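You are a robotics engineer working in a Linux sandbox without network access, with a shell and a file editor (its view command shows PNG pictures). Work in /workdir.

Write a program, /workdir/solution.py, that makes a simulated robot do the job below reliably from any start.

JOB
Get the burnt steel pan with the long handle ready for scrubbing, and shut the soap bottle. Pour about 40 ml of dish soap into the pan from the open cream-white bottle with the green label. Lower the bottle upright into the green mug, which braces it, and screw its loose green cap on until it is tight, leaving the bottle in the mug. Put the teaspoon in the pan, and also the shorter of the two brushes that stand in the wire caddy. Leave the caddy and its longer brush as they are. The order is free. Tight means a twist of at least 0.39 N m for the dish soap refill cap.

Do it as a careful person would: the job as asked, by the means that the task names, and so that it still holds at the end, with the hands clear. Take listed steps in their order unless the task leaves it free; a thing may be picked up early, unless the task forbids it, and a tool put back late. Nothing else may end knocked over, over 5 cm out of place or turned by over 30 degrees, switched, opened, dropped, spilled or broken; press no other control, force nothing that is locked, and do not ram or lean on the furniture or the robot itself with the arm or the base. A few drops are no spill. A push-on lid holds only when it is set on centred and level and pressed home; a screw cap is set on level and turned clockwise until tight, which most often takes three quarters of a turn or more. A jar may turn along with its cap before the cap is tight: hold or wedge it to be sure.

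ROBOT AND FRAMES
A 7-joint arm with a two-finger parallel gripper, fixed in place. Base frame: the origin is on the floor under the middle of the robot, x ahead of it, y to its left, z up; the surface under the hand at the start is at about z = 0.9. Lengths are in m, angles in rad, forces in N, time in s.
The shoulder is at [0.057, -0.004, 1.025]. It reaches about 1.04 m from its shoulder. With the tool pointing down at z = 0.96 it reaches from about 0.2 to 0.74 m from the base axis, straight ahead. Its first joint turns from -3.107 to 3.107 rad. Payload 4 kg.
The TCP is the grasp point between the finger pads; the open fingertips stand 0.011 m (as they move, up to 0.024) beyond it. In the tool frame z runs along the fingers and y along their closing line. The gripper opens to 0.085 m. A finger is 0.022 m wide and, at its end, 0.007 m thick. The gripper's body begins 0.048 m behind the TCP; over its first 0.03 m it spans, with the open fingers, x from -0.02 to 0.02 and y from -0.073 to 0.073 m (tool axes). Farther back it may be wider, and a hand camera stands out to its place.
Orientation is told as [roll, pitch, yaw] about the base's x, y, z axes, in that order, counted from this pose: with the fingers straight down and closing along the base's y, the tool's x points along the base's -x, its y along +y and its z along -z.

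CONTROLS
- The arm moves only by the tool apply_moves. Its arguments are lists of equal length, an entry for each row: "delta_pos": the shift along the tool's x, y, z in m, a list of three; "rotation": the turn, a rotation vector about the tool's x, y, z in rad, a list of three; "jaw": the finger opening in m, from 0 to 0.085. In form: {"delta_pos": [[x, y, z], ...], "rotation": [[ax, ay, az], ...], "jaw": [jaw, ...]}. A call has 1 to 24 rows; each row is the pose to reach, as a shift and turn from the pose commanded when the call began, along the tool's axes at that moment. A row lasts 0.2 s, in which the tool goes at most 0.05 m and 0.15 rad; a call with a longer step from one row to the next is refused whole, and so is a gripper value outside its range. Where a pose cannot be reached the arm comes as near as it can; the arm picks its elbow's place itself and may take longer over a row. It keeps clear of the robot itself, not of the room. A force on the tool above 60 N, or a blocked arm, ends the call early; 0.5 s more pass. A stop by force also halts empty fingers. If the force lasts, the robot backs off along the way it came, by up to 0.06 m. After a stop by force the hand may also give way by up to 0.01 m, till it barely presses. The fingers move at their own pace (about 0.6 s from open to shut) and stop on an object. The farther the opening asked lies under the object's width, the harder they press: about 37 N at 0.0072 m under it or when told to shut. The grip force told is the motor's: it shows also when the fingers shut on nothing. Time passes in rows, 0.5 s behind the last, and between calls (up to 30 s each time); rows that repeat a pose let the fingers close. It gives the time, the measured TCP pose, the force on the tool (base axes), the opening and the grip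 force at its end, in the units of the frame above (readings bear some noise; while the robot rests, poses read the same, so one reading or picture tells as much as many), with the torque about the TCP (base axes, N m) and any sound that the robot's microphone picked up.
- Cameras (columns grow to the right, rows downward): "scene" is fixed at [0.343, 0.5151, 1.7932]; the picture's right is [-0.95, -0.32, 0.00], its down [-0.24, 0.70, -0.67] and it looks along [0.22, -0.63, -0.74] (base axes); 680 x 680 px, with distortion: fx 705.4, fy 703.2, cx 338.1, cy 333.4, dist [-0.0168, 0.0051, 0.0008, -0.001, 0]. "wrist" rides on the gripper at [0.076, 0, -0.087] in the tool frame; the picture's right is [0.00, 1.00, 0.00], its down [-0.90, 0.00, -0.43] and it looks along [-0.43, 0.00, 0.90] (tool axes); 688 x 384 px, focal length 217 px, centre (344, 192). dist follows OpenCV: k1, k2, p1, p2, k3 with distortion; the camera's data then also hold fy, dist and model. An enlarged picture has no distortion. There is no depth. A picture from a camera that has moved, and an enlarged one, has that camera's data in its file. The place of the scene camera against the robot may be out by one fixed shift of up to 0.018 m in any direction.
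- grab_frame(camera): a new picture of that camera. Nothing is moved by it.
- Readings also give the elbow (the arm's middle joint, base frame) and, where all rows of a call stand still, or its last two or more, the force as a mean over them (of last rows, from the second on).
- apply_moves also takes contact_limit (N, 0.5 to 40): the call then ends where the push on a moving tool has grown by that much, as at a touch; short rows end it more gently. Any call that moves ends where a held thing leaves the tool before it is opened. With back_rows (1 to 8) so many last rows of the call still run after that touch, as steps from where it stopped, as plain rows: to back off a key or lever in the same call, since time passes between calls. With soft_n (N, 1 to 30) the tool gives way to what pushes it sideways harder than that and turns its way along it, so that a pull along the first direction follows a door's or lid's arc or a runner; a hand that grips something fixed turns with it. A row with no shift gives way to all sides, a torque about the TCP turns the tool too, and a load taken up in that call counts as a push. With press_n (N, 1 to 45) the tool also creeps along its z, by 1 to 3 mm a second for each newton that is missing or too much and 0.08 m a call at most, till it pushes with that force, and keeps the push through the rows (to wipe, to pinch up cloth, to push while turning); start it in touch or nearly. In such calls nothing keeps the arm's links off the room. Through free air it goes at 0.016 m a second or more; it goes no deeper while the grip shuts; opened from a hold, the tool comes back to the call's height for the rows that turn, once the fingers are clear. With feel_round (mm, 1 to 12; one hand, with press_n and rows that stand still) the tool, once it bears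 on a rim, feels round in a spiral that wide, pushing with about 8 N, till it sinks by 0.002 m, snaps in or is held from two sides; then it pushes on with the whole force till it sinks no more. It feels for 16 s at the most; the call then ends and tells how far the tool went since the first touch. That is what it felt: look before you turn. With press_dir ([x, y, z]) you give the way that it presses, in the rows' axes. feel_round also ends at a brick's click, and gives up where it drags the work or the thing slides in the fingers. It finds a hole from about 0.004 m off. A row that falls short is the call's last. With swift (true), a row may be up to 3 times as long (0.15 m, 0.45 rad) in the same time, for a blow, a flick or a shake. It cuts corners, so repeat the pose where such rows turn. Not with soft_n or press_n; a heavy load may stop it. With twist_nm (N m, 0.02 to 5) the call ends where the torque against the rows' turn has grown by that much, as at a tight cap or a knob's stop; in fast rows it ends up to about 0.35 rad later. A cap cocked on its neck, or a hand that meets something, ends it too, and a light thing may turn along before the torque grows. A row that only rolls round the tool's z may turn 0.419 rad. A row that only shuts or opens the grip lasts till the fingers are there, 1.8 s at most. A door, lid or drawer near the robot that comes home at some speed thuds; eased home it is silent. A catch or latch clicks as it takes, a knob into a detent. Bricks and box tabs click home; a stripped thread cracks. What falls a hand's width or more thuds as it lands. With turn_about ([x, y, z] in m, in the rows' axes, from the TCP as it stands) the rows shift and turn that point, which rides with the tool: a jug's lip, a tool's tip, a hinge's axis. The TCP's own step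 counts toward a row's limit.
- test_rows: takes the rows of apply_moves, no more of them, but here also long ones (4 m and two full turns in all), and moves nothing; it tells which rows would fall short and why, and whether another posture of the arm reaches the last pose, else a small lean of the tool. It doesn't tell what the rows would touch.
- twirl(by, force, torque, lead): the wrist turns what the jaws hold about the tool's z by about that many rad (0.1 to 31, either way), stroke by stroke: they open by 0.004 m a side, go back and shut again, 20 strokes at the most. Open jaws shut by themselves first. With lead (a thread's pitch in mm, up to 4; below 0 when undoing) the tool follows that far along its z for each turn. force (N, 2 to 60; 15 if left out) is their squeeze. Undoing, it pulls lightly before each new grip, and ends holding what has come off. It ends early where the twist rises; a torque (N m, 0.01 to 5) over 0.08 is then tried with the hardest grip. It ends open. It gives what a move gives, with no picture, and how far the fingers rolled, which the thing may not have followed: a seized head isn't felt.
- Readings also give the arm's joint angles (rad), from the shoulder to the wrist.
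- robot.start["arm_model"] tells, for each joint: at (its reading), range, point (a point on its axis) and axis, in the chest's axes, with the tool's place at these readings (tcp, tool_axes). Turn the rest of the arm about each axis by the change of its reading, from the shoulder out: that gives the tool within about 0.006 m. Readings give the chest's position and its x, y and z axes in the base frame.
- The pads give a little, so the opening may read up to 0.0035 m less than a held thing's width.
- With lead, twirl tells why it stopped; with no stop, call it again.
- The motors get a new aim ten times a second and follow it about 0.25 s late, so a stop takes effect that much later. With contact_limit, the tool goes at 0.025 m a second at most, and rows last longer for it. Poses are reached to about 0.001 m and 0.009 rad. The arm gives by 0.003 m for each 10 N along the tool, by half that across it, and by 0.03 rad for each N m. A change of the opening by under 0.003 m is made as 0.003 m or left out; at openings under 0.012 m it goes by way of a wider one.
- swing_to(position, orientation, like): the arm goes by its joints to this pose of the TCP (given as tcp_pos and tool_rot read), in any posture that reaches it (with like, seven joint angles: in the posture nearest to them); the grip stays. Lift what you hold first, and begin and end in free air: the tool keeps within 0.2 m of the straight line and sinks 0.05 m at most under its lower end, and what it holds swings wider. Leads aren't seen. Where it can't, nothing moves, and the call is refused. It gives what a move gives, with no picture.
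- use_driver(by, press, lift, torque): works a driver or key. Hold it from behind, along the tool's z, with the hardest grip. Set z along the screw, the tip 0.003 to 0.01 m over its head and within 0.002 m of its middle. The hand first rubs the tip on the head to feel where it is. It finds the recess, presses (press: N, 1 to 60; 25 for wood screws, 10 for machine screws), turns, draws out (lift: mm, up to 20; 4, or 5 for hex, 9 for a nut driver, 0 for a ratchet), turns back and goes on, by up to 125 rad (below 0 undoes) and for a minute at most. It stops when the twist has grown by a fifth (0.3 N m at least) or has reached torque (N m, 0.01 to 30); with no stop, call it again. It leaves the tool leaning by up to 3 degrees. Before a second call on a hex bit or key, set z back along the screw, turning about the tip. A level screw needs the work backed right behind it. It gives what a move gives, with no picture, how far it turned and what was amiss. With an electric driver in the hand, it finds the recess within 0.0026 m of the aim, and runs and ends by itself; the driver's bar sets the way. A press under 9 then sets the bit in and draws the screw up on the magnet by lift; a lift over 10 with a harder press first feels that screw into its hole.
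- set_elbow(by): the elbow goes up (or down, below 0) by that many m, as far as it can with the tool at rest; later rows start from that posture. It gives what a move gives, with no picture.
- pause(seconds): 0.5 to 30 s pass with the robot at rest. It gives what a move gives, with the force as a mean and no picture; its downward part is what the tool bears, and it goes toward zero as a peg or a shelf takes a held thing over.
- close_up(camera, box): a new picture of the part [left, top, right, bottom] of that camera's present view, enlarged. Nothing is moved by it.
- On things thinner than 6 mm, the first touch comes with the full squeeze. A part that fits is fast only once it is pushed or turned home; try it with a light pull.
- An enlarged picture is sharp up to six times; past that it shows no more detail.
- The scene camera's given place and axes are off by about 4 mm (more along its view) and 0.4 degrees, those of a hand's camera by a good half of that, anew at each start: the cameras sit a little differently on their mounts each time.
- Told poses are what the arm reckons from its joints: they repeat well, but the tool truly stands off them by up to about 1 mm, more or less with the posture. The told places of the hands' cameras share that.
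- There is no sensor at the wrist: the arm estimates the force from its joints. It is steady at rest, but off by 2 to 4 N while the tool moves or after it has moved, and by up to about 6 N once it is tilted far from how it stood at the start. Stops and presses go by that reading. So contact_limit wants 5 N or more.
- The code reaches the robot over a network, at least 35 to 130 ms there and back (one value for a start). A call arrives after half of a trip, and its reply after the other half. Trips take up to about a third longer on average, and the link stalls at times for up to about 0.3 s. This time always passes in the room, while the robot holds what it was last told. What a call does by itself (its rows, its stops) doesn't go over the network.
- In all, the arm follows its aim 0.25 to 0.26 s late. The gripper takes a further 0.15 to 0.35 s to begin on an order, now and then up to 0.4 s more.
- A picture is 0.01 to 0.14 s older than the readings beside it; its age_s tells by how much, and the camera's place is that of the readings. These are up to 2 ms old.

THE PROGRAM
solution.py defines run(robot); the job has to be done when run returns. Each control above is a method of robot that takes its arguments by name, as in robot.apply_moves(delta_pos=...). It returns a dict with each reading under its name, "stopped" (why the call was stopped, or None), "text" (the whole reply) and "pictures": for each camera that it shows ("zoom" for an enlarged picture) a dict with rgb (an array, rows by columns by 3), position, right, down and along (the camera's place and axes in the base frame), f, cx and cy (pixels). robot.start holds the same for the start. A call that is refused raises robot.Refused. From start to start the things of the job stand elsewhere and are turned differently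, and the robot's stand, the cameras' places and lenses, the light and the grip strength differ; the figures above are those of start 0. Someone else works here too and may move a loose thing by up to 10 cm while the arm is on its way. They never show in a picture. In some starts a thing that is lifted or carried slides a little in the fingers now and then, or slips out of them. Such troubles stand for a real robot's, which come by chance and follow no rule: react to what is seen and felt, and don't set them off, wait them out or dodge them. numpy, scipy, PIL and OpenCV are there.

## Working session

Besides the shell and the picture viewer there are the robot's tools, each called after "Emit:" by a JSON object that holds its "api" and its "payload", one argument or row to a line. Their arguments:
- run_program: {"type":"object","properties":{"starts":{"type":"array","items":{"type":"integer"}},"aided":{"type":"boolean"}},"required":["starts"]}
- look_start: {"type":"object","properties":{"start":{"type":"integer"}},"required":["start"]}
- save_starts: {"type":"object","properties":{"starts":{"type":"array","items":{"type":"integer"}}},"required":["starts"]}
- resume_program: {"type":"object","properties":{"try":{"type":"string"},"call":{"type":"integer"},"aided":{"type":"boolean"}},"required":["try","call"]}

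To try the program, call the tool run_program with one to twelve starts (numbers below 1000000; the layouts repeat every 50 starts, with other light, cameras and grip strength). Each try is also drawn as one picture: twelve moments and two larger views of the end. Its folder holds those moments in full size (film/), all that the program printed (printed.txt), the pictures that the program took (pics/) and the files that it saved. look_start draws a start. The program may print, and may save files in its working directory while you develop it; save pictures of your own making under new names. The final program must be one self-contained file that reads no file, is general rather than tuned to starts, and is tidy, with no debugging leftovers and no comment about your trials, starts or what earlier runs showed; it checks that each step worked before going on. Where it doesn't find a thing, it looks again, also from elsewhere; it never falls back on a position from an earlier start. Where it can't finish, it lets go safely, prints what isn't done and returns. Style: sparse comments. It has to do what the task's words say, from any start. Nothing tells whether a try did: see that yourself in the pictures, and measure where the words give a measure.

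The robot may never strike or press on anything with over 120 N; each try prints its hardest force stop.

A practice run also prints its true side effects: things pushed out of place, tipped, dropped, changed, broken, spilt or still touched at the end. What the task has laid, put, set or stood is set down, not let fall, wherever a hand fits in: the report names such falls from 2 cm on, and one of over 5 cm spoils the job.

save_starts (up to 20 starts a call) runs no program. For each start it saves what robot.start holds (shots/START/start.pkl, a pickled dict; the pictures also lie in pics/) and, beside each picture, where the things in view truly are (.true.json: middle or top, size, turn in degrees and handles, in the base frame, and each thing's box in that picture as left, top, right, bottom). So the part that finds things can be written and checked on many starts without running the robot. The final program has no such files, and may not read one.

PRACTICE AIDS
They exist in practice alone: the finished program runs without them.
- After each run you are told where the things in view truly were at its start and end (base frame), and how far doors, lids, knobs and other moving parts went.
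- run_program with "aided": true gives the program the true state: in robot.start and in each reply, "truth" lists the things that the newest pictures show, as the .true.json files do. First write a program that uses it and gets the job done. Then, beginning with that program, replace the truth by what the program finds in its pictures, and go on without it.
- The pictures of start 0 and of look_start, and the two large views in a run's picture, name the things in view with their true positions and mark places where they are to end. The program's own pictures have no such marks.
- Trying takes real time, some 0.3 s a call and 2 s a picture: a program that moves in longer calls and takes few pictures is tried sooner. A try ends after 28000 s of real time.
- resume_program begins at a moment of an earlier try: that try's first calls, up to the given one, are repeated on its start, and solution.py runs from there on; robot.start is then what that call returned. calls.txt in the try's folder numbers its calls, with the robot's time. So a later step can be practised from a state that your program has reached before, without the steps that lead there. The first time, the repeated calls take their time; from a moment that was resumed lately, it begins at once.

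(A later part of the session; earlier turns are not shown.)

```bash
cd /workdir && sed -n 125,200p runs/058_start622/log.txt | cut -c1-360; echo; python3 - <<'E'
L=[l.split() for l in open('/workdir/runs/057_start641/calls.txt')]
t0=0;o=[]
for l in L:
    t=float(l[1]);o.append('%s:%s%.1f'%(l[0],l[3][:2],t-t0));t0=t
print(' '.join(o[150:270]))
E
```

```text
  moved 0.91 0.82 [-0.006  0.     0.   ] 0.27 0.49
75 156.4 apply_moves soap/pour/tip/move p[0.7736, -0.1182, 1.1034] w0.0656 F[-2.7, -4.3, -0.8]   bottle[0.767, -0.142, 1.101] y-99 t82
76 157.2 apply_moves soap/pour/tip p[0.7734, -0.1164, 1.1061] w0.0656 F[-4.0, -3.5, 0.1]   bottle[0.767, -0.14, 1.104] y-94 t83
77 163.4 apply_moves soap/pour/tip p[0.7756, -0.1114, 1.0696] w0.0656 F[-1.4, -2.7, 0.1]   bottle[0.77, -0.131, 1.056] y-102 t55
78 166.0 apply_moves soap/pour/tip p[0.7872, -0.0599, 1.1377] w0.0656 F[-0.8, -1.1, -3.2]   bottle[0.786, -0.06, 1.114] y-103 t0
79 167.7 pause soap/pour/tip/wait p[0.7875, -0.0603, 1.1379] w0.0656 F[0.0, -1.0, -3.7]   bottle[0.787, -0.061, 1.114] y-103 t0
80 0.0 close_up soap/pour/regard_bottle/held_mouth/close_up pNone w0.0000 FNone   
  held [-0. -0. -0.]
  dose 1 33 4.7 2 257.6 255.1 True
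81 172.9 apply_moves soap/stand_in_mug/carry:mug/move p[0.2943, -0.0441, 1.1425] w0.0656 F[0.9, 1.4, -5.2]   bottle[0.294, -0.045, 1.118] y-30 t0
82 0.0 grab_frame soap/stand_in_mug/carry:mug/moved:mug/frame pNone w0.0000 FNone   bottle[0.293, -0.045, 1.118] y-30 t0
  moved 0.65 0.2 [-0.111 -0.105  0.   ] 0.0 0.2
83 0.0 close_up soap/stand_in_mug/regard_bottle/held_mouth/close_up pNone w0.0000 FNone   bottle[0.294, -0.045, 1.119] y-30 t0
  held [-0.4 -0.6  0.4]
84 174.5 apply_moves soap/stand_in_mug/settle/go p[0.2946, -0.0418, 1.1225] w0.0656 F[1.3, 2.1, -4.5]   bottle[0.294, -0.042, 1.098] y-31 t0
85 179.5 apply_moves soap/stand_in_mug/feel/go p[0.2944, -0.0424, 1.0265] w0.0656 F[1.7, 0.5, -5.0] stopped in row 22: the force on the tool changed by as much as was ask  bottle[0.294, -0.043, 1.002] y-31 t0
  foot [ 0.2938 -0.0434  0.9073]
86 181.5 apply_moves soap/release/grip p[0.2939, -0.0419, 1.0266] w0.0853 F[1.0, 0.8, -1.7]   
87 183.0 apply_moves soap/release/withdraw/go p[0.2606, -0.0959, 1.0761] w0.0853 F[0.0, 0.5, 0.0]   
88 0.0 grab_frame soap/bottle_in_mug/frame pNone w0.0000 FNone   
  in mug nan
89 185.7 apply_moves soap/bottle_in_mug/sweep/travel/move p[0.2616, -0.0965, 1.2001] w0.0853 F[-1.2, 1.2, -1.5]   
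90 REFUSED swing_to it found no way there; nothing moved
90 REFUSED swing_to it found no way there; nothing moved
90 188.1 swing_to soap/bottle_in_mug/sweep/travel/swing/swing/swing p[0.2583, -0.0667, 1.1977] w0.0853 F[1.7, 1.0, -0.5]   
91 REFUSED swing_to it found no way there; nothing moved
91 190.2 apply_moves soap/bottle_in_mug/sweep/travel/go p[0.2524, -0.0249, 1.2367] w0.0853 F[1.5, 1.1, -0.9]  out of reach, approached as far as the arm can: row 7 (row 7: the arm would meet the robot's body; short by 0.005 m and 0.07 rad) 
92 191.0 apply_moves soap/bottle_in_mug/sweep/travel/go p[0.2527, -0.0256, 1.2367] w0.0853 F[1.5, 0.7, -1.2]  out of reach, approached as far as the arm can: row 1 (row 1: the arm would meet the robot's body; short by 0.005 m and 0.07 rad) 
  TROUBLE soap the arm did not get to its pose 
93 192.7 pause let_go/wait p[0.2527, -0.0256, 1.2367] w0.0853 F[1.5, 0.6, -0.8]   
  STEP soap 93
94 196.6 apply_moves soap/find:pan/confirm:pan/hover:pan/travel/move p[0.7904, -0.024, 1.1267] w0.0853 F[0.3, 0.2, 2.8]   
95 197.8 set_elbow soap/find:pan/confirm:pan/hover:pan/travel/lift_elbow p[0.7906, -0.0252, 1.1252] w0.0853 F[0.3, -0.9, 1.4]  out of reach, approached as far as the arm can: row 1 
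96 0.0 close_up soap/find:pan/confirm:pan/check:pan/glance:pan/close_up pNone w0.0000 FNone   
  score 0.94
  measure pan (array([ 0.81535687, -0.02505929,  0.9       ]), -1.4311699866353504)
97 0.0 grab_frame soap/find:pan/confirm:pan/frame pNone w0.0000 FNone   
98 202.5 apply_moves soap/take_bottle/find:bottle/confirm:bottle/hover:bottle/travel/move p[0.2476, -0.0349, 1.1441] w0.0853 F[-0.3, 0.6, -1.2]   
99 0.0 close_up soap/take_bottle/find:bottle/confirm:bottle/check:bottle/glance:bottle/close_up pNone w0.0000 FNone   
  score 0.72
  measure bottle (array([ 0.29349482, -0.04328451,  0.907     ]), None)
100 205.1 apply_moves soap/take_bottle/travel/move p[0.248, -0.0348, 1.2014] w0.0853 F[0.3, -0.7, -0.2]   
101 REFUSED swing_to it found no way there; nothing moved
101 REFUSED swing_to it found no way there; nothing moved
101 REFUSED swing_to it found no way there; nothing moved
101 207.5 apply_moves soap/take_bottle/travel/go p[0.2378, -0.0426, 1.2] w0.0853 F[1.2, 1.8, -1.3]   
102 216.0 swing_to soap/take_bottle/travel/swing p[0.2516, -0.1113, 1.1998] w0.0853 F[0.1, 0.0, -0.2]   
103 218.0 apply_moves soap/take_bottle/travel/move p[0.2506, -0.1111, 1.0452] w0.0853 F[0.3, 0.1, -1.2]   
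104 0.0 close_up soap/take_bottle/close_in:bottle/check:bottle/glance:bottle/close_up pNone w0.0000 FNone   
  score 0.83
  measure bottle (array([ 0.29415503, -0.04233594,  0.907     ]), None)
105 220.1 apply_moves soap/take_bottle/close_in:bottle/feel/go p[0.2661, -0.0879, 1.0377] w0.0853 F[0.8, 1.5, -0.8]   
106 0.0 close_up soap/take_bottle/close_in:bottle/check:bottle/glance:bottle/close_up pNone w0.0000 FNone   
  score 0.85
  measure bottle (array([ 0.29433767, -0.04206088,  0.907     ]), None)
107 222.3 apply_moves soap/take_bottle/close_in:bottle/feel/go p[0.2801, -0.0651, 1.032] w0.0853 F[0.7, 1.2, -0.8]   
108 0.0 close_up soap/take_bottle/close_in:bottle/check:bottle/glance:bottle/close_up pNone w0.0000 FNone   
  score 0.87
  measure bottle (array([ 0.29417277, -0.04286283,  0.907     ]), None)
109 224.5 apply_moves soap/take_bottle/close_in:bottle/feel/go p[0.2944, -0.0427, 1.0246] w0.0853 F[1.4, 0.3, -1.7]   
110 0.0 close_up soap/take_bottle/close_in:bottle/check:bottle/glance:bottle/close_up pNone w0.0000 FNone   
  score 0.93
  measure bottle (array([ 0.2941176 , -0.04312935,  0.907     ]), None)
111 226.9 apply_moves soap/take_bottle/clasp:bottle/grip p[0.2941, -0.0426, 1.0249] w0.0656 F[1.1, 0.3, -1.0]   mug[0.278, -0.051, 0.947] y-155 t0
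112 0.0 close_up soap/take_bottle/gripped_mouth/held_mouth/close_up pNone w0.0000 FNone   
  standing 258.9 37.5
113 228.7 apply_moves soap/release/grip p[0.2941, -0.0426, 1.0249] w0.0853 F[1.4, 0.5, -1.0]   
114 230.1 apply_moves soap/release/withdraw/go p[0.261, -0.0968, 1.0751] w0.0853 F[0.5, 1.0, -1.9]   
115 0.0 grab_frame soap/bottle_in_mug/frame pNone w0.0000 FNone   
  in mug nan
116 232.5 apply_moves soap/bottle_in_mug/sweep/travel/move p[0.2606, -0.096, 1.1995] w0.0853 F[1.2, 1.2, -2.4]   
117 241.4 swing_to soap/bottle_in_mug/sweep/travel/swing p[0.3076, 0.0379, 1.2794] w0.0853 F[-0.8, -0.5, 0.5]   
118 0.0 grab_frame soap/bottle_in_mug/sweep/frame pNone w0.0000 FNone   
119 0.0 grab_frame soap/bottle_in_mug/frame pNone w0.0000 FNone   
  in mug 0.81
  STEP cap 119

151:ap3.8 152:ap3.2 153:cl0.2 154:ap5.3 155:ap1.5 156:ap1.4 157:ap1.5 158:ap1.5 159:ap1.4 160:ap1.5 161:ap1.4 162:ap1.4 163:ap1.5 164:ap1.4 165:ap5.5 166:ap0.9 167:ap2.0 168:ap2.2 169:ap1.1 170:ap1.0 171:ap1.1 172:ap1.0 173:ap1.1 174:ap1.0 175:ap1.1 176:ap1.1 177:ap1.0 178:ap1.1 179:ap1.0 180:ap1.1 181:ap1.0 182:ap1.1 183:ap1.0 184:ap1.0 185:ap1.1 186:ap1.1 187:ap1.1 188:ap1.0 189:ap2.1 190:ap1.0 191:ap3.5 192:ap3.0 193:cl0.1 194:ap5.4 195:ap1.4 196:ap1.4 197:ap1.5 198:ap1.4 199:ap1.5 200:ap1.4 201:ap1.5 202:ap1.4 203:ap1.4 204:ap1.5 205:ap5.5 206:ap0.8 207:ap0.9 208:ap2.3 209:ap2.3 210:ap1.0 211:ap1.1 212:ap1.0 213:ap1.1 214:ap1.0 215:ap1.1 216:ap1.0 217:ap1.1 218:ap1.0 219:ap1.1 220:ap1.0 221:ap1.3 222:ap2.2 223:ap3.7 224:cl0.1 225:ap5.3 226:ap1.4 227:ap1.5 228:ap1.4 229:ap1.5 230:ap1.4 231:ap1.5 232:ap1.4 233:ap1.5 234:ap1.4 235:ap1.5 236:ap5.4 237:ap2.1 238:ap2.2 239:ap1.0 240:ap1.1 241:ap1.0 242:ap1.0 243:ap1.2 244:ap1.0 245:ap1.2 246:ap1.0 247:ap1.1 248:ap1.0 249:ap2.1 250:ap1.0 251:ap3.3 252:cl0.2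 253:ap2.9 254:se1.5 255:cl0.1 256:gr0.2 257:cl0.2 258:ap2.4 259:cl0.1 260:ap3.2 261:ap4.5 262:se1.8 263:cl0.2 264:ap4.7 265:cl0.2 266:ap2.0 267:ap1.6 268:ap5.4 269:ap1.4 270:gr0.2
```

```bash
cd /workdir && cat dev/src/f_plan.py; sed -n 60,172p dev/src/a_base.py
```

```text
class Hold:
    """Where the mouth of the held bottle is and how its axis runs, in the tool's axes."""

    SQUARE = tool_axes(0.0, BOTTLE_TILT).T @ UP

    def __init__(self, seen, axis):
        self.seen, self.mouth, self.axis = seen, seen * [1, 0, 1], unit(axis * [1, 0, 1])
        self.foot = self.mouth - BOTTLE_H * self.axis

    def steady(self, seen):
        return np.linalg.norm(seen - self.seen) < 0.001

    def slid(self, seen, bumped):
        """The hold after the bottle has turned about the pads, or has slid in them and swung as it sank."""
        sunk = (self.seen - seen) @ self.axis
        across = (seen - self.seen + sunk * self.axis) * [1, 0, 1]
        swung = np.clip(0.5 * sunk / (np.linalg.norm(across) + 1e-6), 0, 1)
        lever = BOTTLE_H - BOTTLE_GRIP_H if bumped or self.steady(seen) else BOTTLE_H / (1 + swung)
        return Hold(seen, lever * self.axis + across)

    def spheres(self):
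        edge = self.foot + 0.006 * self.axis + (BOTTLE_R - 0.006) * ring(8) @ turn_between(UP, self.axis).T
        return np.vstack([beads(self.foot + BOTTLE_R * self.axis, self.foot + SHOULDER_H * self.axis, BOTTLE_R, 6),
                          beads(self.mouth - 0.035 * self.axis, self.mouth - 0.01 * self.axis, 0.018, 2),
                          np.c_[edge, np.full(8, 0.007)]])

    def upright(self, foot, azimuth):
        R = tool_axes(azimuth, BOTTLE_TILT) @ turn_between(self.axis, self.SQUARE)
        return foot - R @ self.foot, R

    def tipped(self, spot, azimuth, side, angle):
        """The bottle rolled to one side, with its lip as near to the spot as the pan's rim lets it come."""
        level = self.upright(spot, azimuth)[1]
        R = turn(-side * angle * heading(azimuth)) @ level
        body = min(BOTTLE_H * np.cos(angle), (0.075 + 0.0185 * np.cos(angle)) / np.tan(angle + 1e-6))
        height = max(spot[2] - COUNTER, PAN_H + 0.02 + 0.0185 * np.sin(angle) + body + 0.03 * np.cos(angle))
        lip = self.mouth + side * NECK_R * level.T @ heading(azimuth + np.pi / 2)
        return above(spot, height) - R @ lip, R


class Planner:
    """Picks the poses of each grasp and placement for things where they were last seen."""

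    def __init__(self, arm, world):
        self.arm, self.world, self.radial = arm, world, arm.model.radial

    def bottle_grasp(self):
        foot = self.world.at["bottle"]
        grasp = foot + BOTTLE_GRIP_H * UP
        options = []
        for offset in np.arange(-2.0, 2.01, 0.2):
            azimuth = self.radial(foot) + offset
            R = tool_axes(azimuth, BOTTLE_TILT)
            ready = grasp - 0.08 * heading(azimuth) + 0.02 * UP
            q = self.arm.model.solve(ready, R)
            if q is not None:
                options.append((0.1 * abs(abs(offset) - 0.7) + 0.6 * (q[5] < 0),
                                [(ready, R), (grasp, R), (above(grasp, BOTTLE_GRIP_H + CARRY_H), R)], None))
        return self.arm.choose(options, skip=("bottle", "mug") if self.world.braced() else ("bottle",), jaw=OPEN)[0][:2]

    def carries(self, hold, goal, azimuth):
        """Ways to carry the upright bottle to above the goal, turning sooner or later on the way."""
        start, facing = self.arm.p + self.arm.R @ hold.foot, azimuth_of(self.arm.R[:, 2])
        first, last = wrap(facing - self.radial(start)), wrap(azimuth - self.radial(goal))
        for gone, turned in ((0.5, 0.5), (0.15, 0.65), (0.9, 0.15)):
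            half = above(start + gone * (goal - start), CARRY_H)
            yield [hold.upright(half, self.radial(half) + first + turned * (last - first)),
                   hold.upright(above(goal, CARRY_H), azimuth)]

    def pour(self, hold, steepest):
        """The way to the pan, and the lip's spot, the azimuth and the side to pour with."""
        pan = self.world.at["pan"]
        now = wrap(azimuth_of(self.arm.R[:, 2]) - self.radial(self.arm.p))
        options = []
        for offset, side, shy in itertools.product(np.arange(-1.2, 1.21, 0.2), (-1, 1), (0.0, 0.5, 1.0)):
            azimuth = self.radial(pan) + offset
            spot = (above(pan, 0.155 + 0.045 * shy) - 0.02 * shy * heading(azimuth)
                    - side * (0.012 + 0.014 * shy) * heading(azimuth + np.pi / 2))
            roll = [hold.tipped(spot, azimuth, side, angle) for angle in np.linspace(0, steepest, 13)]
            if self.arm.room(roll[::-4], ("bottle",))[0] > 0.003:
                options += [(0.05 * abs(offset - now) + 0.01 * k + 0.25 * shy, way + roll, (spot, azimuth, side))
                            for k, way in enumerate(self.carries(hold, spot, azimuth))]
        poses, label = self.arm.choose(options, skip=("bottle",), onward=True, enough=0.022)
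        return poses[:2], label

    def stand(self, hold, place, skip):
        """The way to above the place where the bottle is to stand, and the azimuth there."""
        options = []
        for offset in np.arange(-2.1, 2.11, 0.3):
            azimuth = self.radial(place) + offset
            p, R = hold.upright(place, azimuth)
            down = [(p, R), (p - 0.08 * R[:, 2], R)]
            options += [(0.1 * abs(abs(offset) - 1.3) + 0.01 * k, way + down, azimuth)
                        for k, way in enumerate(self.carries(hold, place, azimuth))]
        poses, azimuth = self.arm.choose(options, skip, onward=True)
        return poses[:2], azimuth

    def cap_grasp(self):
        cap = self.world.at["cap"]
        options = []
        for offset in np.arange(-2.4, 2.41, 0.3):
            for tilt in (0.0, 0.2, -0.2, 0.4, -0.4, 0.6):
                R = tool_axes(self.radial(cap) + offset, tilt)
                grasp = cap + (0.0105 + 0.005 * abs(tilt)) * UP - (0.0165 - 0.008 * abs(tilt)) * R[:, 2]
                options.append((0.03 * abs(offset) + 0.8 * abs(tilt), [(grasp - 0.06 * R[:, 2], R), (grasp, R)], None))
        return self.arm.choose(options, skip=("cap", "counter"), jaw=JAWS["cap"], enough=0.02)[0]

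    def cap_turn(self, opening):
        """A grasp of the fallen cap, and the pose in which it rests a quarter turn nearer to lying on its opening."""
        cap, flat = self.world.at["cap"], opening[2] > 0.5

        def resting(R, opening):
            middle = above(cap, CAP_R * np.hypot(*opening[:2]) + CAP_H / 2 * abs(opening[2]))
            return middle + (0.004 if flat else -0.004) * opening - 0.0175 * R[:, 2], R

        options = []
        for azimuth in azimuth_of(opening) + np.arange(0, 2 * np.pi, np.pi / 6 if flat else np.pi):
            for first, last in ((0.9, -0.67), (-0.67, 0.9), (0.55, -0.67), (-0.35, 0.9)):
                (p, R), after = resting(tool_axes(azimuth, first), opening), tool_axes(azimuth, last)
                turned = after @ R.T @ opening
                if turned[2] < (0.05 if flat else -0.9):
                    ready = p - 0.04 * R[:, 2] + 0.03 * UP
                    options.append((1.57 - abs(first - last), [(ready, R), (p, R)], resting(after, turned)))
        return self.arm.choose(options, skip=("cap", "counter"), jaw=JAWS["cap"], enough=0.02)

    def free_spot(self, radius):
        """The clearest of the places on the counter where the things stood at first, or between them."""
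        spots = [(a + b) / 2 for a, b in itertools.combinations_with_replacement(self.world.spots, 2)]
        return max(spots, key=lambda spot: min(self.world.clearance(np.array([[*spot, radius]]), ("counter",)), 0.06)
                   - 0.1 * abs(apart(spot, self.arm.model.shoulder) - 0.45)
                   - 0.2 * min(apart(spot, a) for a in self.world.spots))

    def set_down(self, rest, spot, jaw):
        """Poses that bring the hand down over the spot, as high and as tilted as in the pose of rest."""
        p = np.r_[spot[:2], rest[0][2]]
        turns = [turn(angle * UP) @ rest[1] for angle in np.arange(0, 2 * np.pi, 0.35)]
        options = [(0.1 * np.linalg.norm(turn_of(R.T @ self.arm.R)), [(p + 0.06 * UP, R), (p, R)], None) for R in turns]
        return self.arm.choose(options, skip=("counter",), jaw=jaw, enough=0.02)[0]

    def over_neck(self, level, point, slant, jaw):
        """The tool's axes from which a point of the tool can be turned clockwise on the bottle's mouth."""
        mouth = self.world.at["bottle"] + BOTTLE_H * UP
        options = []
        for offset in np.arange(-3.0, 3.01, 0.3):
            start = self.radial(mouth) + offset - azimuth_of(level[:, 0])
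            turns = [turn(UP * (start - angle)) @ level for angle in np.linspace(0, STROKE, 6)]
            cocked = turns[0] @ turn([0, -slant, 0])
            poses = [(mouth + 0.055 * UP - turns[0] @ point, turns[0])] + [(mouth - R @ point, R) for R in [cocked] + turns]
            options.append((0.1 * abs(offset - STROKE / 2), poses, turns[0]))
        return self.arm.choose(options, skip=("bottle",), jaw=jaw)[1]

    def rod_grasp(self, name):
        """Across the middle of a lying rod, by preference with the camera toward the end that is to be up."""
        point, way, jaw = self.world.at[name], self.world.facing[name] + np.pi * (name == "spoon"), JAWS[name]
        options = []
        for flip, tilt in itertools.product((0.0, np.pi), (0.0, 0.2, -0.2, 0.4)):
            R = tool_axes(way + flip, tilt)
            lift = self.arm.sag + 0.0015 + 0.011 * abs(np.sin(tilt))
            grasp = above(point, lift) + 0.01 * heading(way + flip) - fingertip(0.0) * R[:, 2]
            options.append(((0.08 if name == "spoon" else 0.25) * flip + 0.8 * abs(tilt) + 0.2 * (tilt < 0),
                            [(grasp - 0.07 * R[:, 2], R), (grasp, R)], None))
        return self.arm.choose(options, skip=(name, "counter"), jaw=jaw, enough=0.02)[0]

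    def rake(self, name):
        """Poses in which the shut fingertips come down beside a lying rod and push it to where there is more room."""
        point, facing = self.world.at[name], self.world.facing[name]
        push = max(facing + np.pi / 2, facing - np.pi / 2, key=lambda azimuth: self.world.clearance(
            np.array([[*above(point + 0.01 * heading(azimuth), PAN_H), 0.0]]), (name, "counter")))
        options = []
        for offset, swivel, tilt in itertools.product((0, 0.03, -0.03, 0.06, -0.06), np.arange(8) * np.pi / 4, (0, 0.3, -0.3, 0.6)):
            R, gap = tool_axes(push + swivel, tilt), 0.03 if offset > 0 else 0.021
            tip = above(point + offset * heading(facing) - gap * heading(push), self.arm.sag + 0.002 + 0.011 * abs(tilt))
            start = tip - fingertip(0.0) * R[:, 2]
            options.append((5.0 * abs(offset) + 0.3 * abs(tilt),
                            [(start + 0.04 * UP, R), (start, R), (start + (gap + 0.025) * heading(push), R)], None))
        return self.arm.choose(options, skip=(name, "counter"), jaw=0.0, enough=0.012)[0]

    def lay(self, end, along, slope, aside, jaw):
        """Poses that stand a held rod's end on the pan's floor, with the rod sloping up toward the far rim."""
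        pan = self.world.at["pan"]
        options = []
        for offset in np.arange(-0.9, 0.91, 0.15):
            azimuth = self.radial(pan) + offset
            for steeper, share in ((0.0, 1.0), (0.1, 1.0), (0.0, 0.5), (0.2, 1.0), (0.2, 0.3), (0.35, 0.5), (0.55, 0.5)):
                spot = above(pan, PAN_FLOOR) - 0.047 * heading(azimuth - np.arcsin(share * aside / 0.047))
                for lean in (0.0, 0.3):
                    over, R = (tool_axes(azimuth, slope + steeper + more) @ turn_between(along, np.eye(3)[0])
                               for more in (lean, 0))
                    options.append((0.15 * abs(offset) + 2.0 * steeper + 0.6 * (1 - share) + 0.2 * lean,
                                    [(spot + 0.09 * UP - over @ end, over), (spot - R @ end, R)], None))
        return self.arm.choose(options, skip=("counter",), jaw=jaw, enough=0.015)[0]
    return float(np.hypot(p[0] - q[0], p[1] - q[1]))


def turn(rotvec):
    return cv2.Rodrigues(np.array(rotvec, float))[0]


def turn_of(R):
    return Rotation.from_matrix(R).as_rotvec()


def turn_between(a, b):
    axis = np.cross(a, b)
    return turn(axis * np.arctan2(np.linalg.norm(axis), a @ b) / (np.linalg.norm(axis) + 1e-12))


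def tool_axes(azimuth, tilt=0.0, roll=0.0):
    """Fingers tilted from straight down toward the azimuth, with the camera on that side."""
    return turn(azimuth * UP) @ turn([0, -tilt, 0]) @ DOWNWARD @ turn([0, 0, np.pi + roll])


def ring(count):
    return heading(np.arange(count) * 2 * np.pi / count)


def ramp(x, low, high):
    return np.clip((x - low) / (high - low), 0.0, 1.0)


def fingertip(jaw):
    """How far the fingertips stand beyond the TCP at this opening."""
    return float(np.interp(jaw, [0.0, 0.025, 0.045, 0.065, OPEN], [0.024, 0.024, 0.022, 0.018, 0.011]))


def beads(a, b, radius, count):
    """Spheres (x, y, z, radius) along a line."""
    return np.c_[np.linspace(a, b, count), np.full(count, radius)]


def hand_spheres(jaw):
    half = jaw / 2
    parts = [beads([0, 0, -0.10], [0, 0, -0.13], 0.039, 3), beads([0, 0, -0.16], [0, 0, -0.31], 0.047, 6),
             beads([0.066, -0.028, -0.155], [0.066, 0.028, -0.155], 0.026, 3),
             [[0.083, 0, -0.099, 0.028], [-0.052, 0, -0.092, 0.027]]]
    for side in (-1, 1):
        knuckle = side * (0.033 + 0.5 * half)
        parts += [beads([0, side * (half + 0.003), fingertip(jaw) - 0.011], [0, side * (half + 0.006), -0.015], 0.011, 3),
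                  beads([0, side * (half + 0.012), -0.028], [0, knuckle, -0.048], 0.017, 3),
                  beads([0, knuckle, -0.066], [0, side * 0.012, -0.072], 0.022, 3)]
    return np.vstack(parts)


class Kinematics:
    def __init__(self, start):
        model = start["arm_model"]
        origin, axes = np.array(start["chest position"]), np.array(start["chest axes"])
        self.at = np.array(model["at"])
        self.low, self.high = np.array(model["range"]).T
        self.points = np.array(model["point"]) @ axes + origin
        self.axes = unit(np.array(model["axis"]) @ axes)
        self.tcp = np.array(model["tcp"]) @ axes + origin
        self.tool = Rotation.from_matrix((np.array(model["tool_axes"]) @ axes).T).as_matrix()
        self.shoulder = np.array([*self.points[0, :2], self.points[1, 2]])
        self.upper, self.fore, self.hand = np.linalg.norm(np.diff([*self.points[1::2], self.tcp], axis=0), axis=1)

    def forward(self, q):
        """The TCP, the tool's axes, and a point and the axis of each joint."""
        R, shift = np.eye(3), np.zeros(3)
        points, axes = np.empty((7, 3)), np.empty((7, 3))
        for i in range(7):
            points[i], axes[i] = R @ self.points[i] + shift, R @ self.axes[i]
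            R = R @ turn(self.axes[i] * (q[i] - self.at[i]))
            shift = points[i] - R @ self.points[i]
        return R @ self.tcp + shift, R @ self.tool, points, axes

    def follow(self, q, p, R):
        """The posture that reaches the pose from a nearby one by the least joint steps, as rows do; or None."""
        for k in range(25):
            tcp, tool, points, axes = self.forward(q)
            error = np.r_[p - tcp, 0.3 * turn_of(R @ tool.T)]
            if k > 3 and np.linalg.norm(error) < 5e-4:
                return q
            J = np.vstack([np.cross(axes, tcp - points).T, 0.3 * axes.T])
            inverse = J.T @ np.linalg.inv(J @ J.T + 1e-3 * np.eye(6))
            ease = np.clip(self.low + 0.25 - q, 0, None) - np.clip(q - self.high + 0.25, 0, None)
            step = inverse @ error + (k < 3) * (np.eye(7) - inverse @ J) @ ease
            q = np.clip(q + step * min(1.0, 0.4 / (np.abs(step).max() + 1e-9)), self.low, self.high)
        return None

    def solve(self, p, R):
        """An elbow-up posture, with the wrist bent downward where its joints have room for that, or None."""
        wrist = p - self.hand * R[:, 2] - self.shoulder
        span = np.linalg.norm(wrist)
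        bend = (span ** 2 - self.upper ** 2 - self.fore ** 2) / (2 * self.upper * self.fore)
        if not -0.9 < bend < 0.995:
            return None
        q = np.zeros(7)
        q[0], q[3] = azimuth_of(wrist), np.arccos(bend)
        q[1] = np.arccos(wrist[2] / span) - np.arctan2(self.fore * np.sin(q[3]), self.upper + self.fore * bend)
        _, tool, _, axes = self.forward(q)
        basis = np.array([np.cross(axes[5], axes[4]), axes[5], axes[4]])
        M = basis @ R @ tool.T @ basis.T
        a, b, c = np.arctan2(M[1, 2], M[0, 2]), np.arccos(np.clip(M[2, 2], -1, 1)), np.arctan2(M[2, 1], -M[2, 0])
        c *= np.sign(axes[4] @ axes[6])
        found = [self.follow(np.r_[q[:4], seed], p, R) for seed in ([a, b, c], [wrap(a + np.pi), -b, wrap(c + np.pi)])]
        return max((q for q in found if q is not None), default=None,
                   key=lambda q: min((self.high - np.abs(q))[4::2].min(), 0.6) + 0.1 * (q[5] > 0))

    def margin(self, q):
        return float(min((q - self.low).min(), (self.high - q).min()))

    def radial(self, p):
        return azimuth_of(p - self.shoulder)
```

```bash
cd /workdir && cmp solution.py dev/final_056.py && echo "final is in place"; cat > solution.py <<'E'
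def run(robot):
    print(robot.start["text"][:900])
E
```

```text
final is in place
```

Emit:
{"api": "resume_program", "payload": {
  "try": "057_start641",
  "call": 221
}}

```text
start 641: the program ran to its end; ended at 397 s after 0 calls; force stops 0; side effects: refill/cap is still touched; picture: runs/059_start641/film.png
truly, at the start (base frame, m): dish soap refill bottle middle [0.661, -0.024, 0.995], turned -62.0 degrees; burnt milk pan middle [0.874, -0.236, 0.949], turned -72.0 degrees; used mug middle [0.414, -0.368, 0.947], turned -77.0 degrees; used teaspoon middle [0.636, -0.169, 0.907], turned 46.0 degrees; coconut fibre pot brush middle [0.813, 0.235, 1.004], turned 130.0 degrees; dish soap refill cap middle [0.53, -0.05, 0.909], turned -90.0 degrees
truly, at the end (base frame, m): dish soap refill bottle middle [0.41, -0.349, 1.002], turned -114.0 degrees; burnt milk pan middle [0.874, -0.236, 0.949], turned -72.0 degrees; used mug middle [0.413, -0.368, 0.947], turned -82.0 degrees; used teaspoon middle [0.636, -0.169, 0.907], turned 46.0 degrees; coconut fibre pot brush middle [0.813, 0.235, 1.004], turned 130.0 degrees; dish soap refill cap middle [0.41, -0.349, 1.092], turned -114.0 degrees; greasy dinner plate middle [0.625, -0.42, 0.912], turned -90.0 degrees; cutlery unit drawer middle [0.498, -0.33, 0.777], slid to 0.0 (shut 0.0, open 0.565); sponge middle [0.665, -0.615, 0.916]
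truly, parts that move: tap spout turns from 0 (shut) to 55 (open) degrees: 0 at the start, 0 to 0 on the way, 0 at the end; cutlery unit drawer slides from 0 (shut) to 565 (open) mm: 0 at the start, 0 to 0 on the way, 0 at the end; soap pump slides from 0 (shut) to 11 (open) mm: -0 at the start, -0 to -0 on the way, -0 at the end; clip jaw turns from -20 (shut) to 24 (open) degrees: -0 at the start, -0 to -0 on the way, -0 at the end; tap lever turns from 0 (shut) to 18 (open) degrees: 0 at the start, 0 to 0 on the way, 0 at the end; tap heat hub turns from 0 (shut) to 70 (open) degrees: -0 at the start, -0 to -0 on the way, -0 at the end
t: 397.3
tcp_pos: [0.4113, -0.3503, 1.0511]
tool_rot: [0.002, 0.004, 2.175]
force: [1.1, -5.9, 55.9]
torque: [0.47, 0.35, 0.4]
gripper_width: 0.0852
finger_force: 0.0
joint angles: [-0.38, 0.503, 0.698, 1.271, -0.314, 1.475, 0.077]
elbow: [0.249, -0.0828, 1.3911]
joints allow a turn about the tool's z of: [3.665, -3.316]
chest position: [-0.0007, 0.0005, 1.0249]
chest axes: [[1.0, 0.0, 0.0008], [0.0, 1.0, -0.0005], [-0.0008, 0.0005, 1.0]]
```

```bash
cd /workdir && cp dev/final_056.py solution.py && cmp solution.py runs/057_start641/solution.py && echo "final restored"
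```

```text
final restored
```

```bash
cd /workdir && for d in runs/056_* runs/057_*; do cmp -s solution.py $d/solution.py || echo "differs: $d"; done; python3 -c "import ast;ast.parse(open('solution.py').read());print('parses')"; ls -d runs/056_* runs/057_* | wc -l; echo "with retries: $(grep -l 'broken off' runs/05[67]_*/printed.txt | wc -l)"; echo "not done: $(grep -l -E 'Not done|Nothing is done' runs/05[67]_*/printed.txt | wc -l)"; grep 'broken off' runs/05[67]_*/printed.txt | sort -u | cut -d: -f2- | sort | uniq -c; grep -h 'Soap poured' runs/05[67]_*/printed.txt | awk '{print $3}' | sort -n | sed -n '1p;$p'; grep -h 'Soap poured' runs/05[67]_*/printed.txt | awk '{print $9}' | sort -n | sed -n '1p;$p'
```

```text
parses
24
with retries: 11
not done: 0
      1 The soap step was broken off: the arm did not get to its pose.
      2 The soap step was broken off: the bottle did not come up with the hand.
     10 The soap step was broken off: the dose is not measured out.
      1 The spoon step was broken off: the spoon did not come up with the hand.
      2 The spoon step was broken off: the spoon was not where the hand went for it.
37
44
0.40
0.63
```

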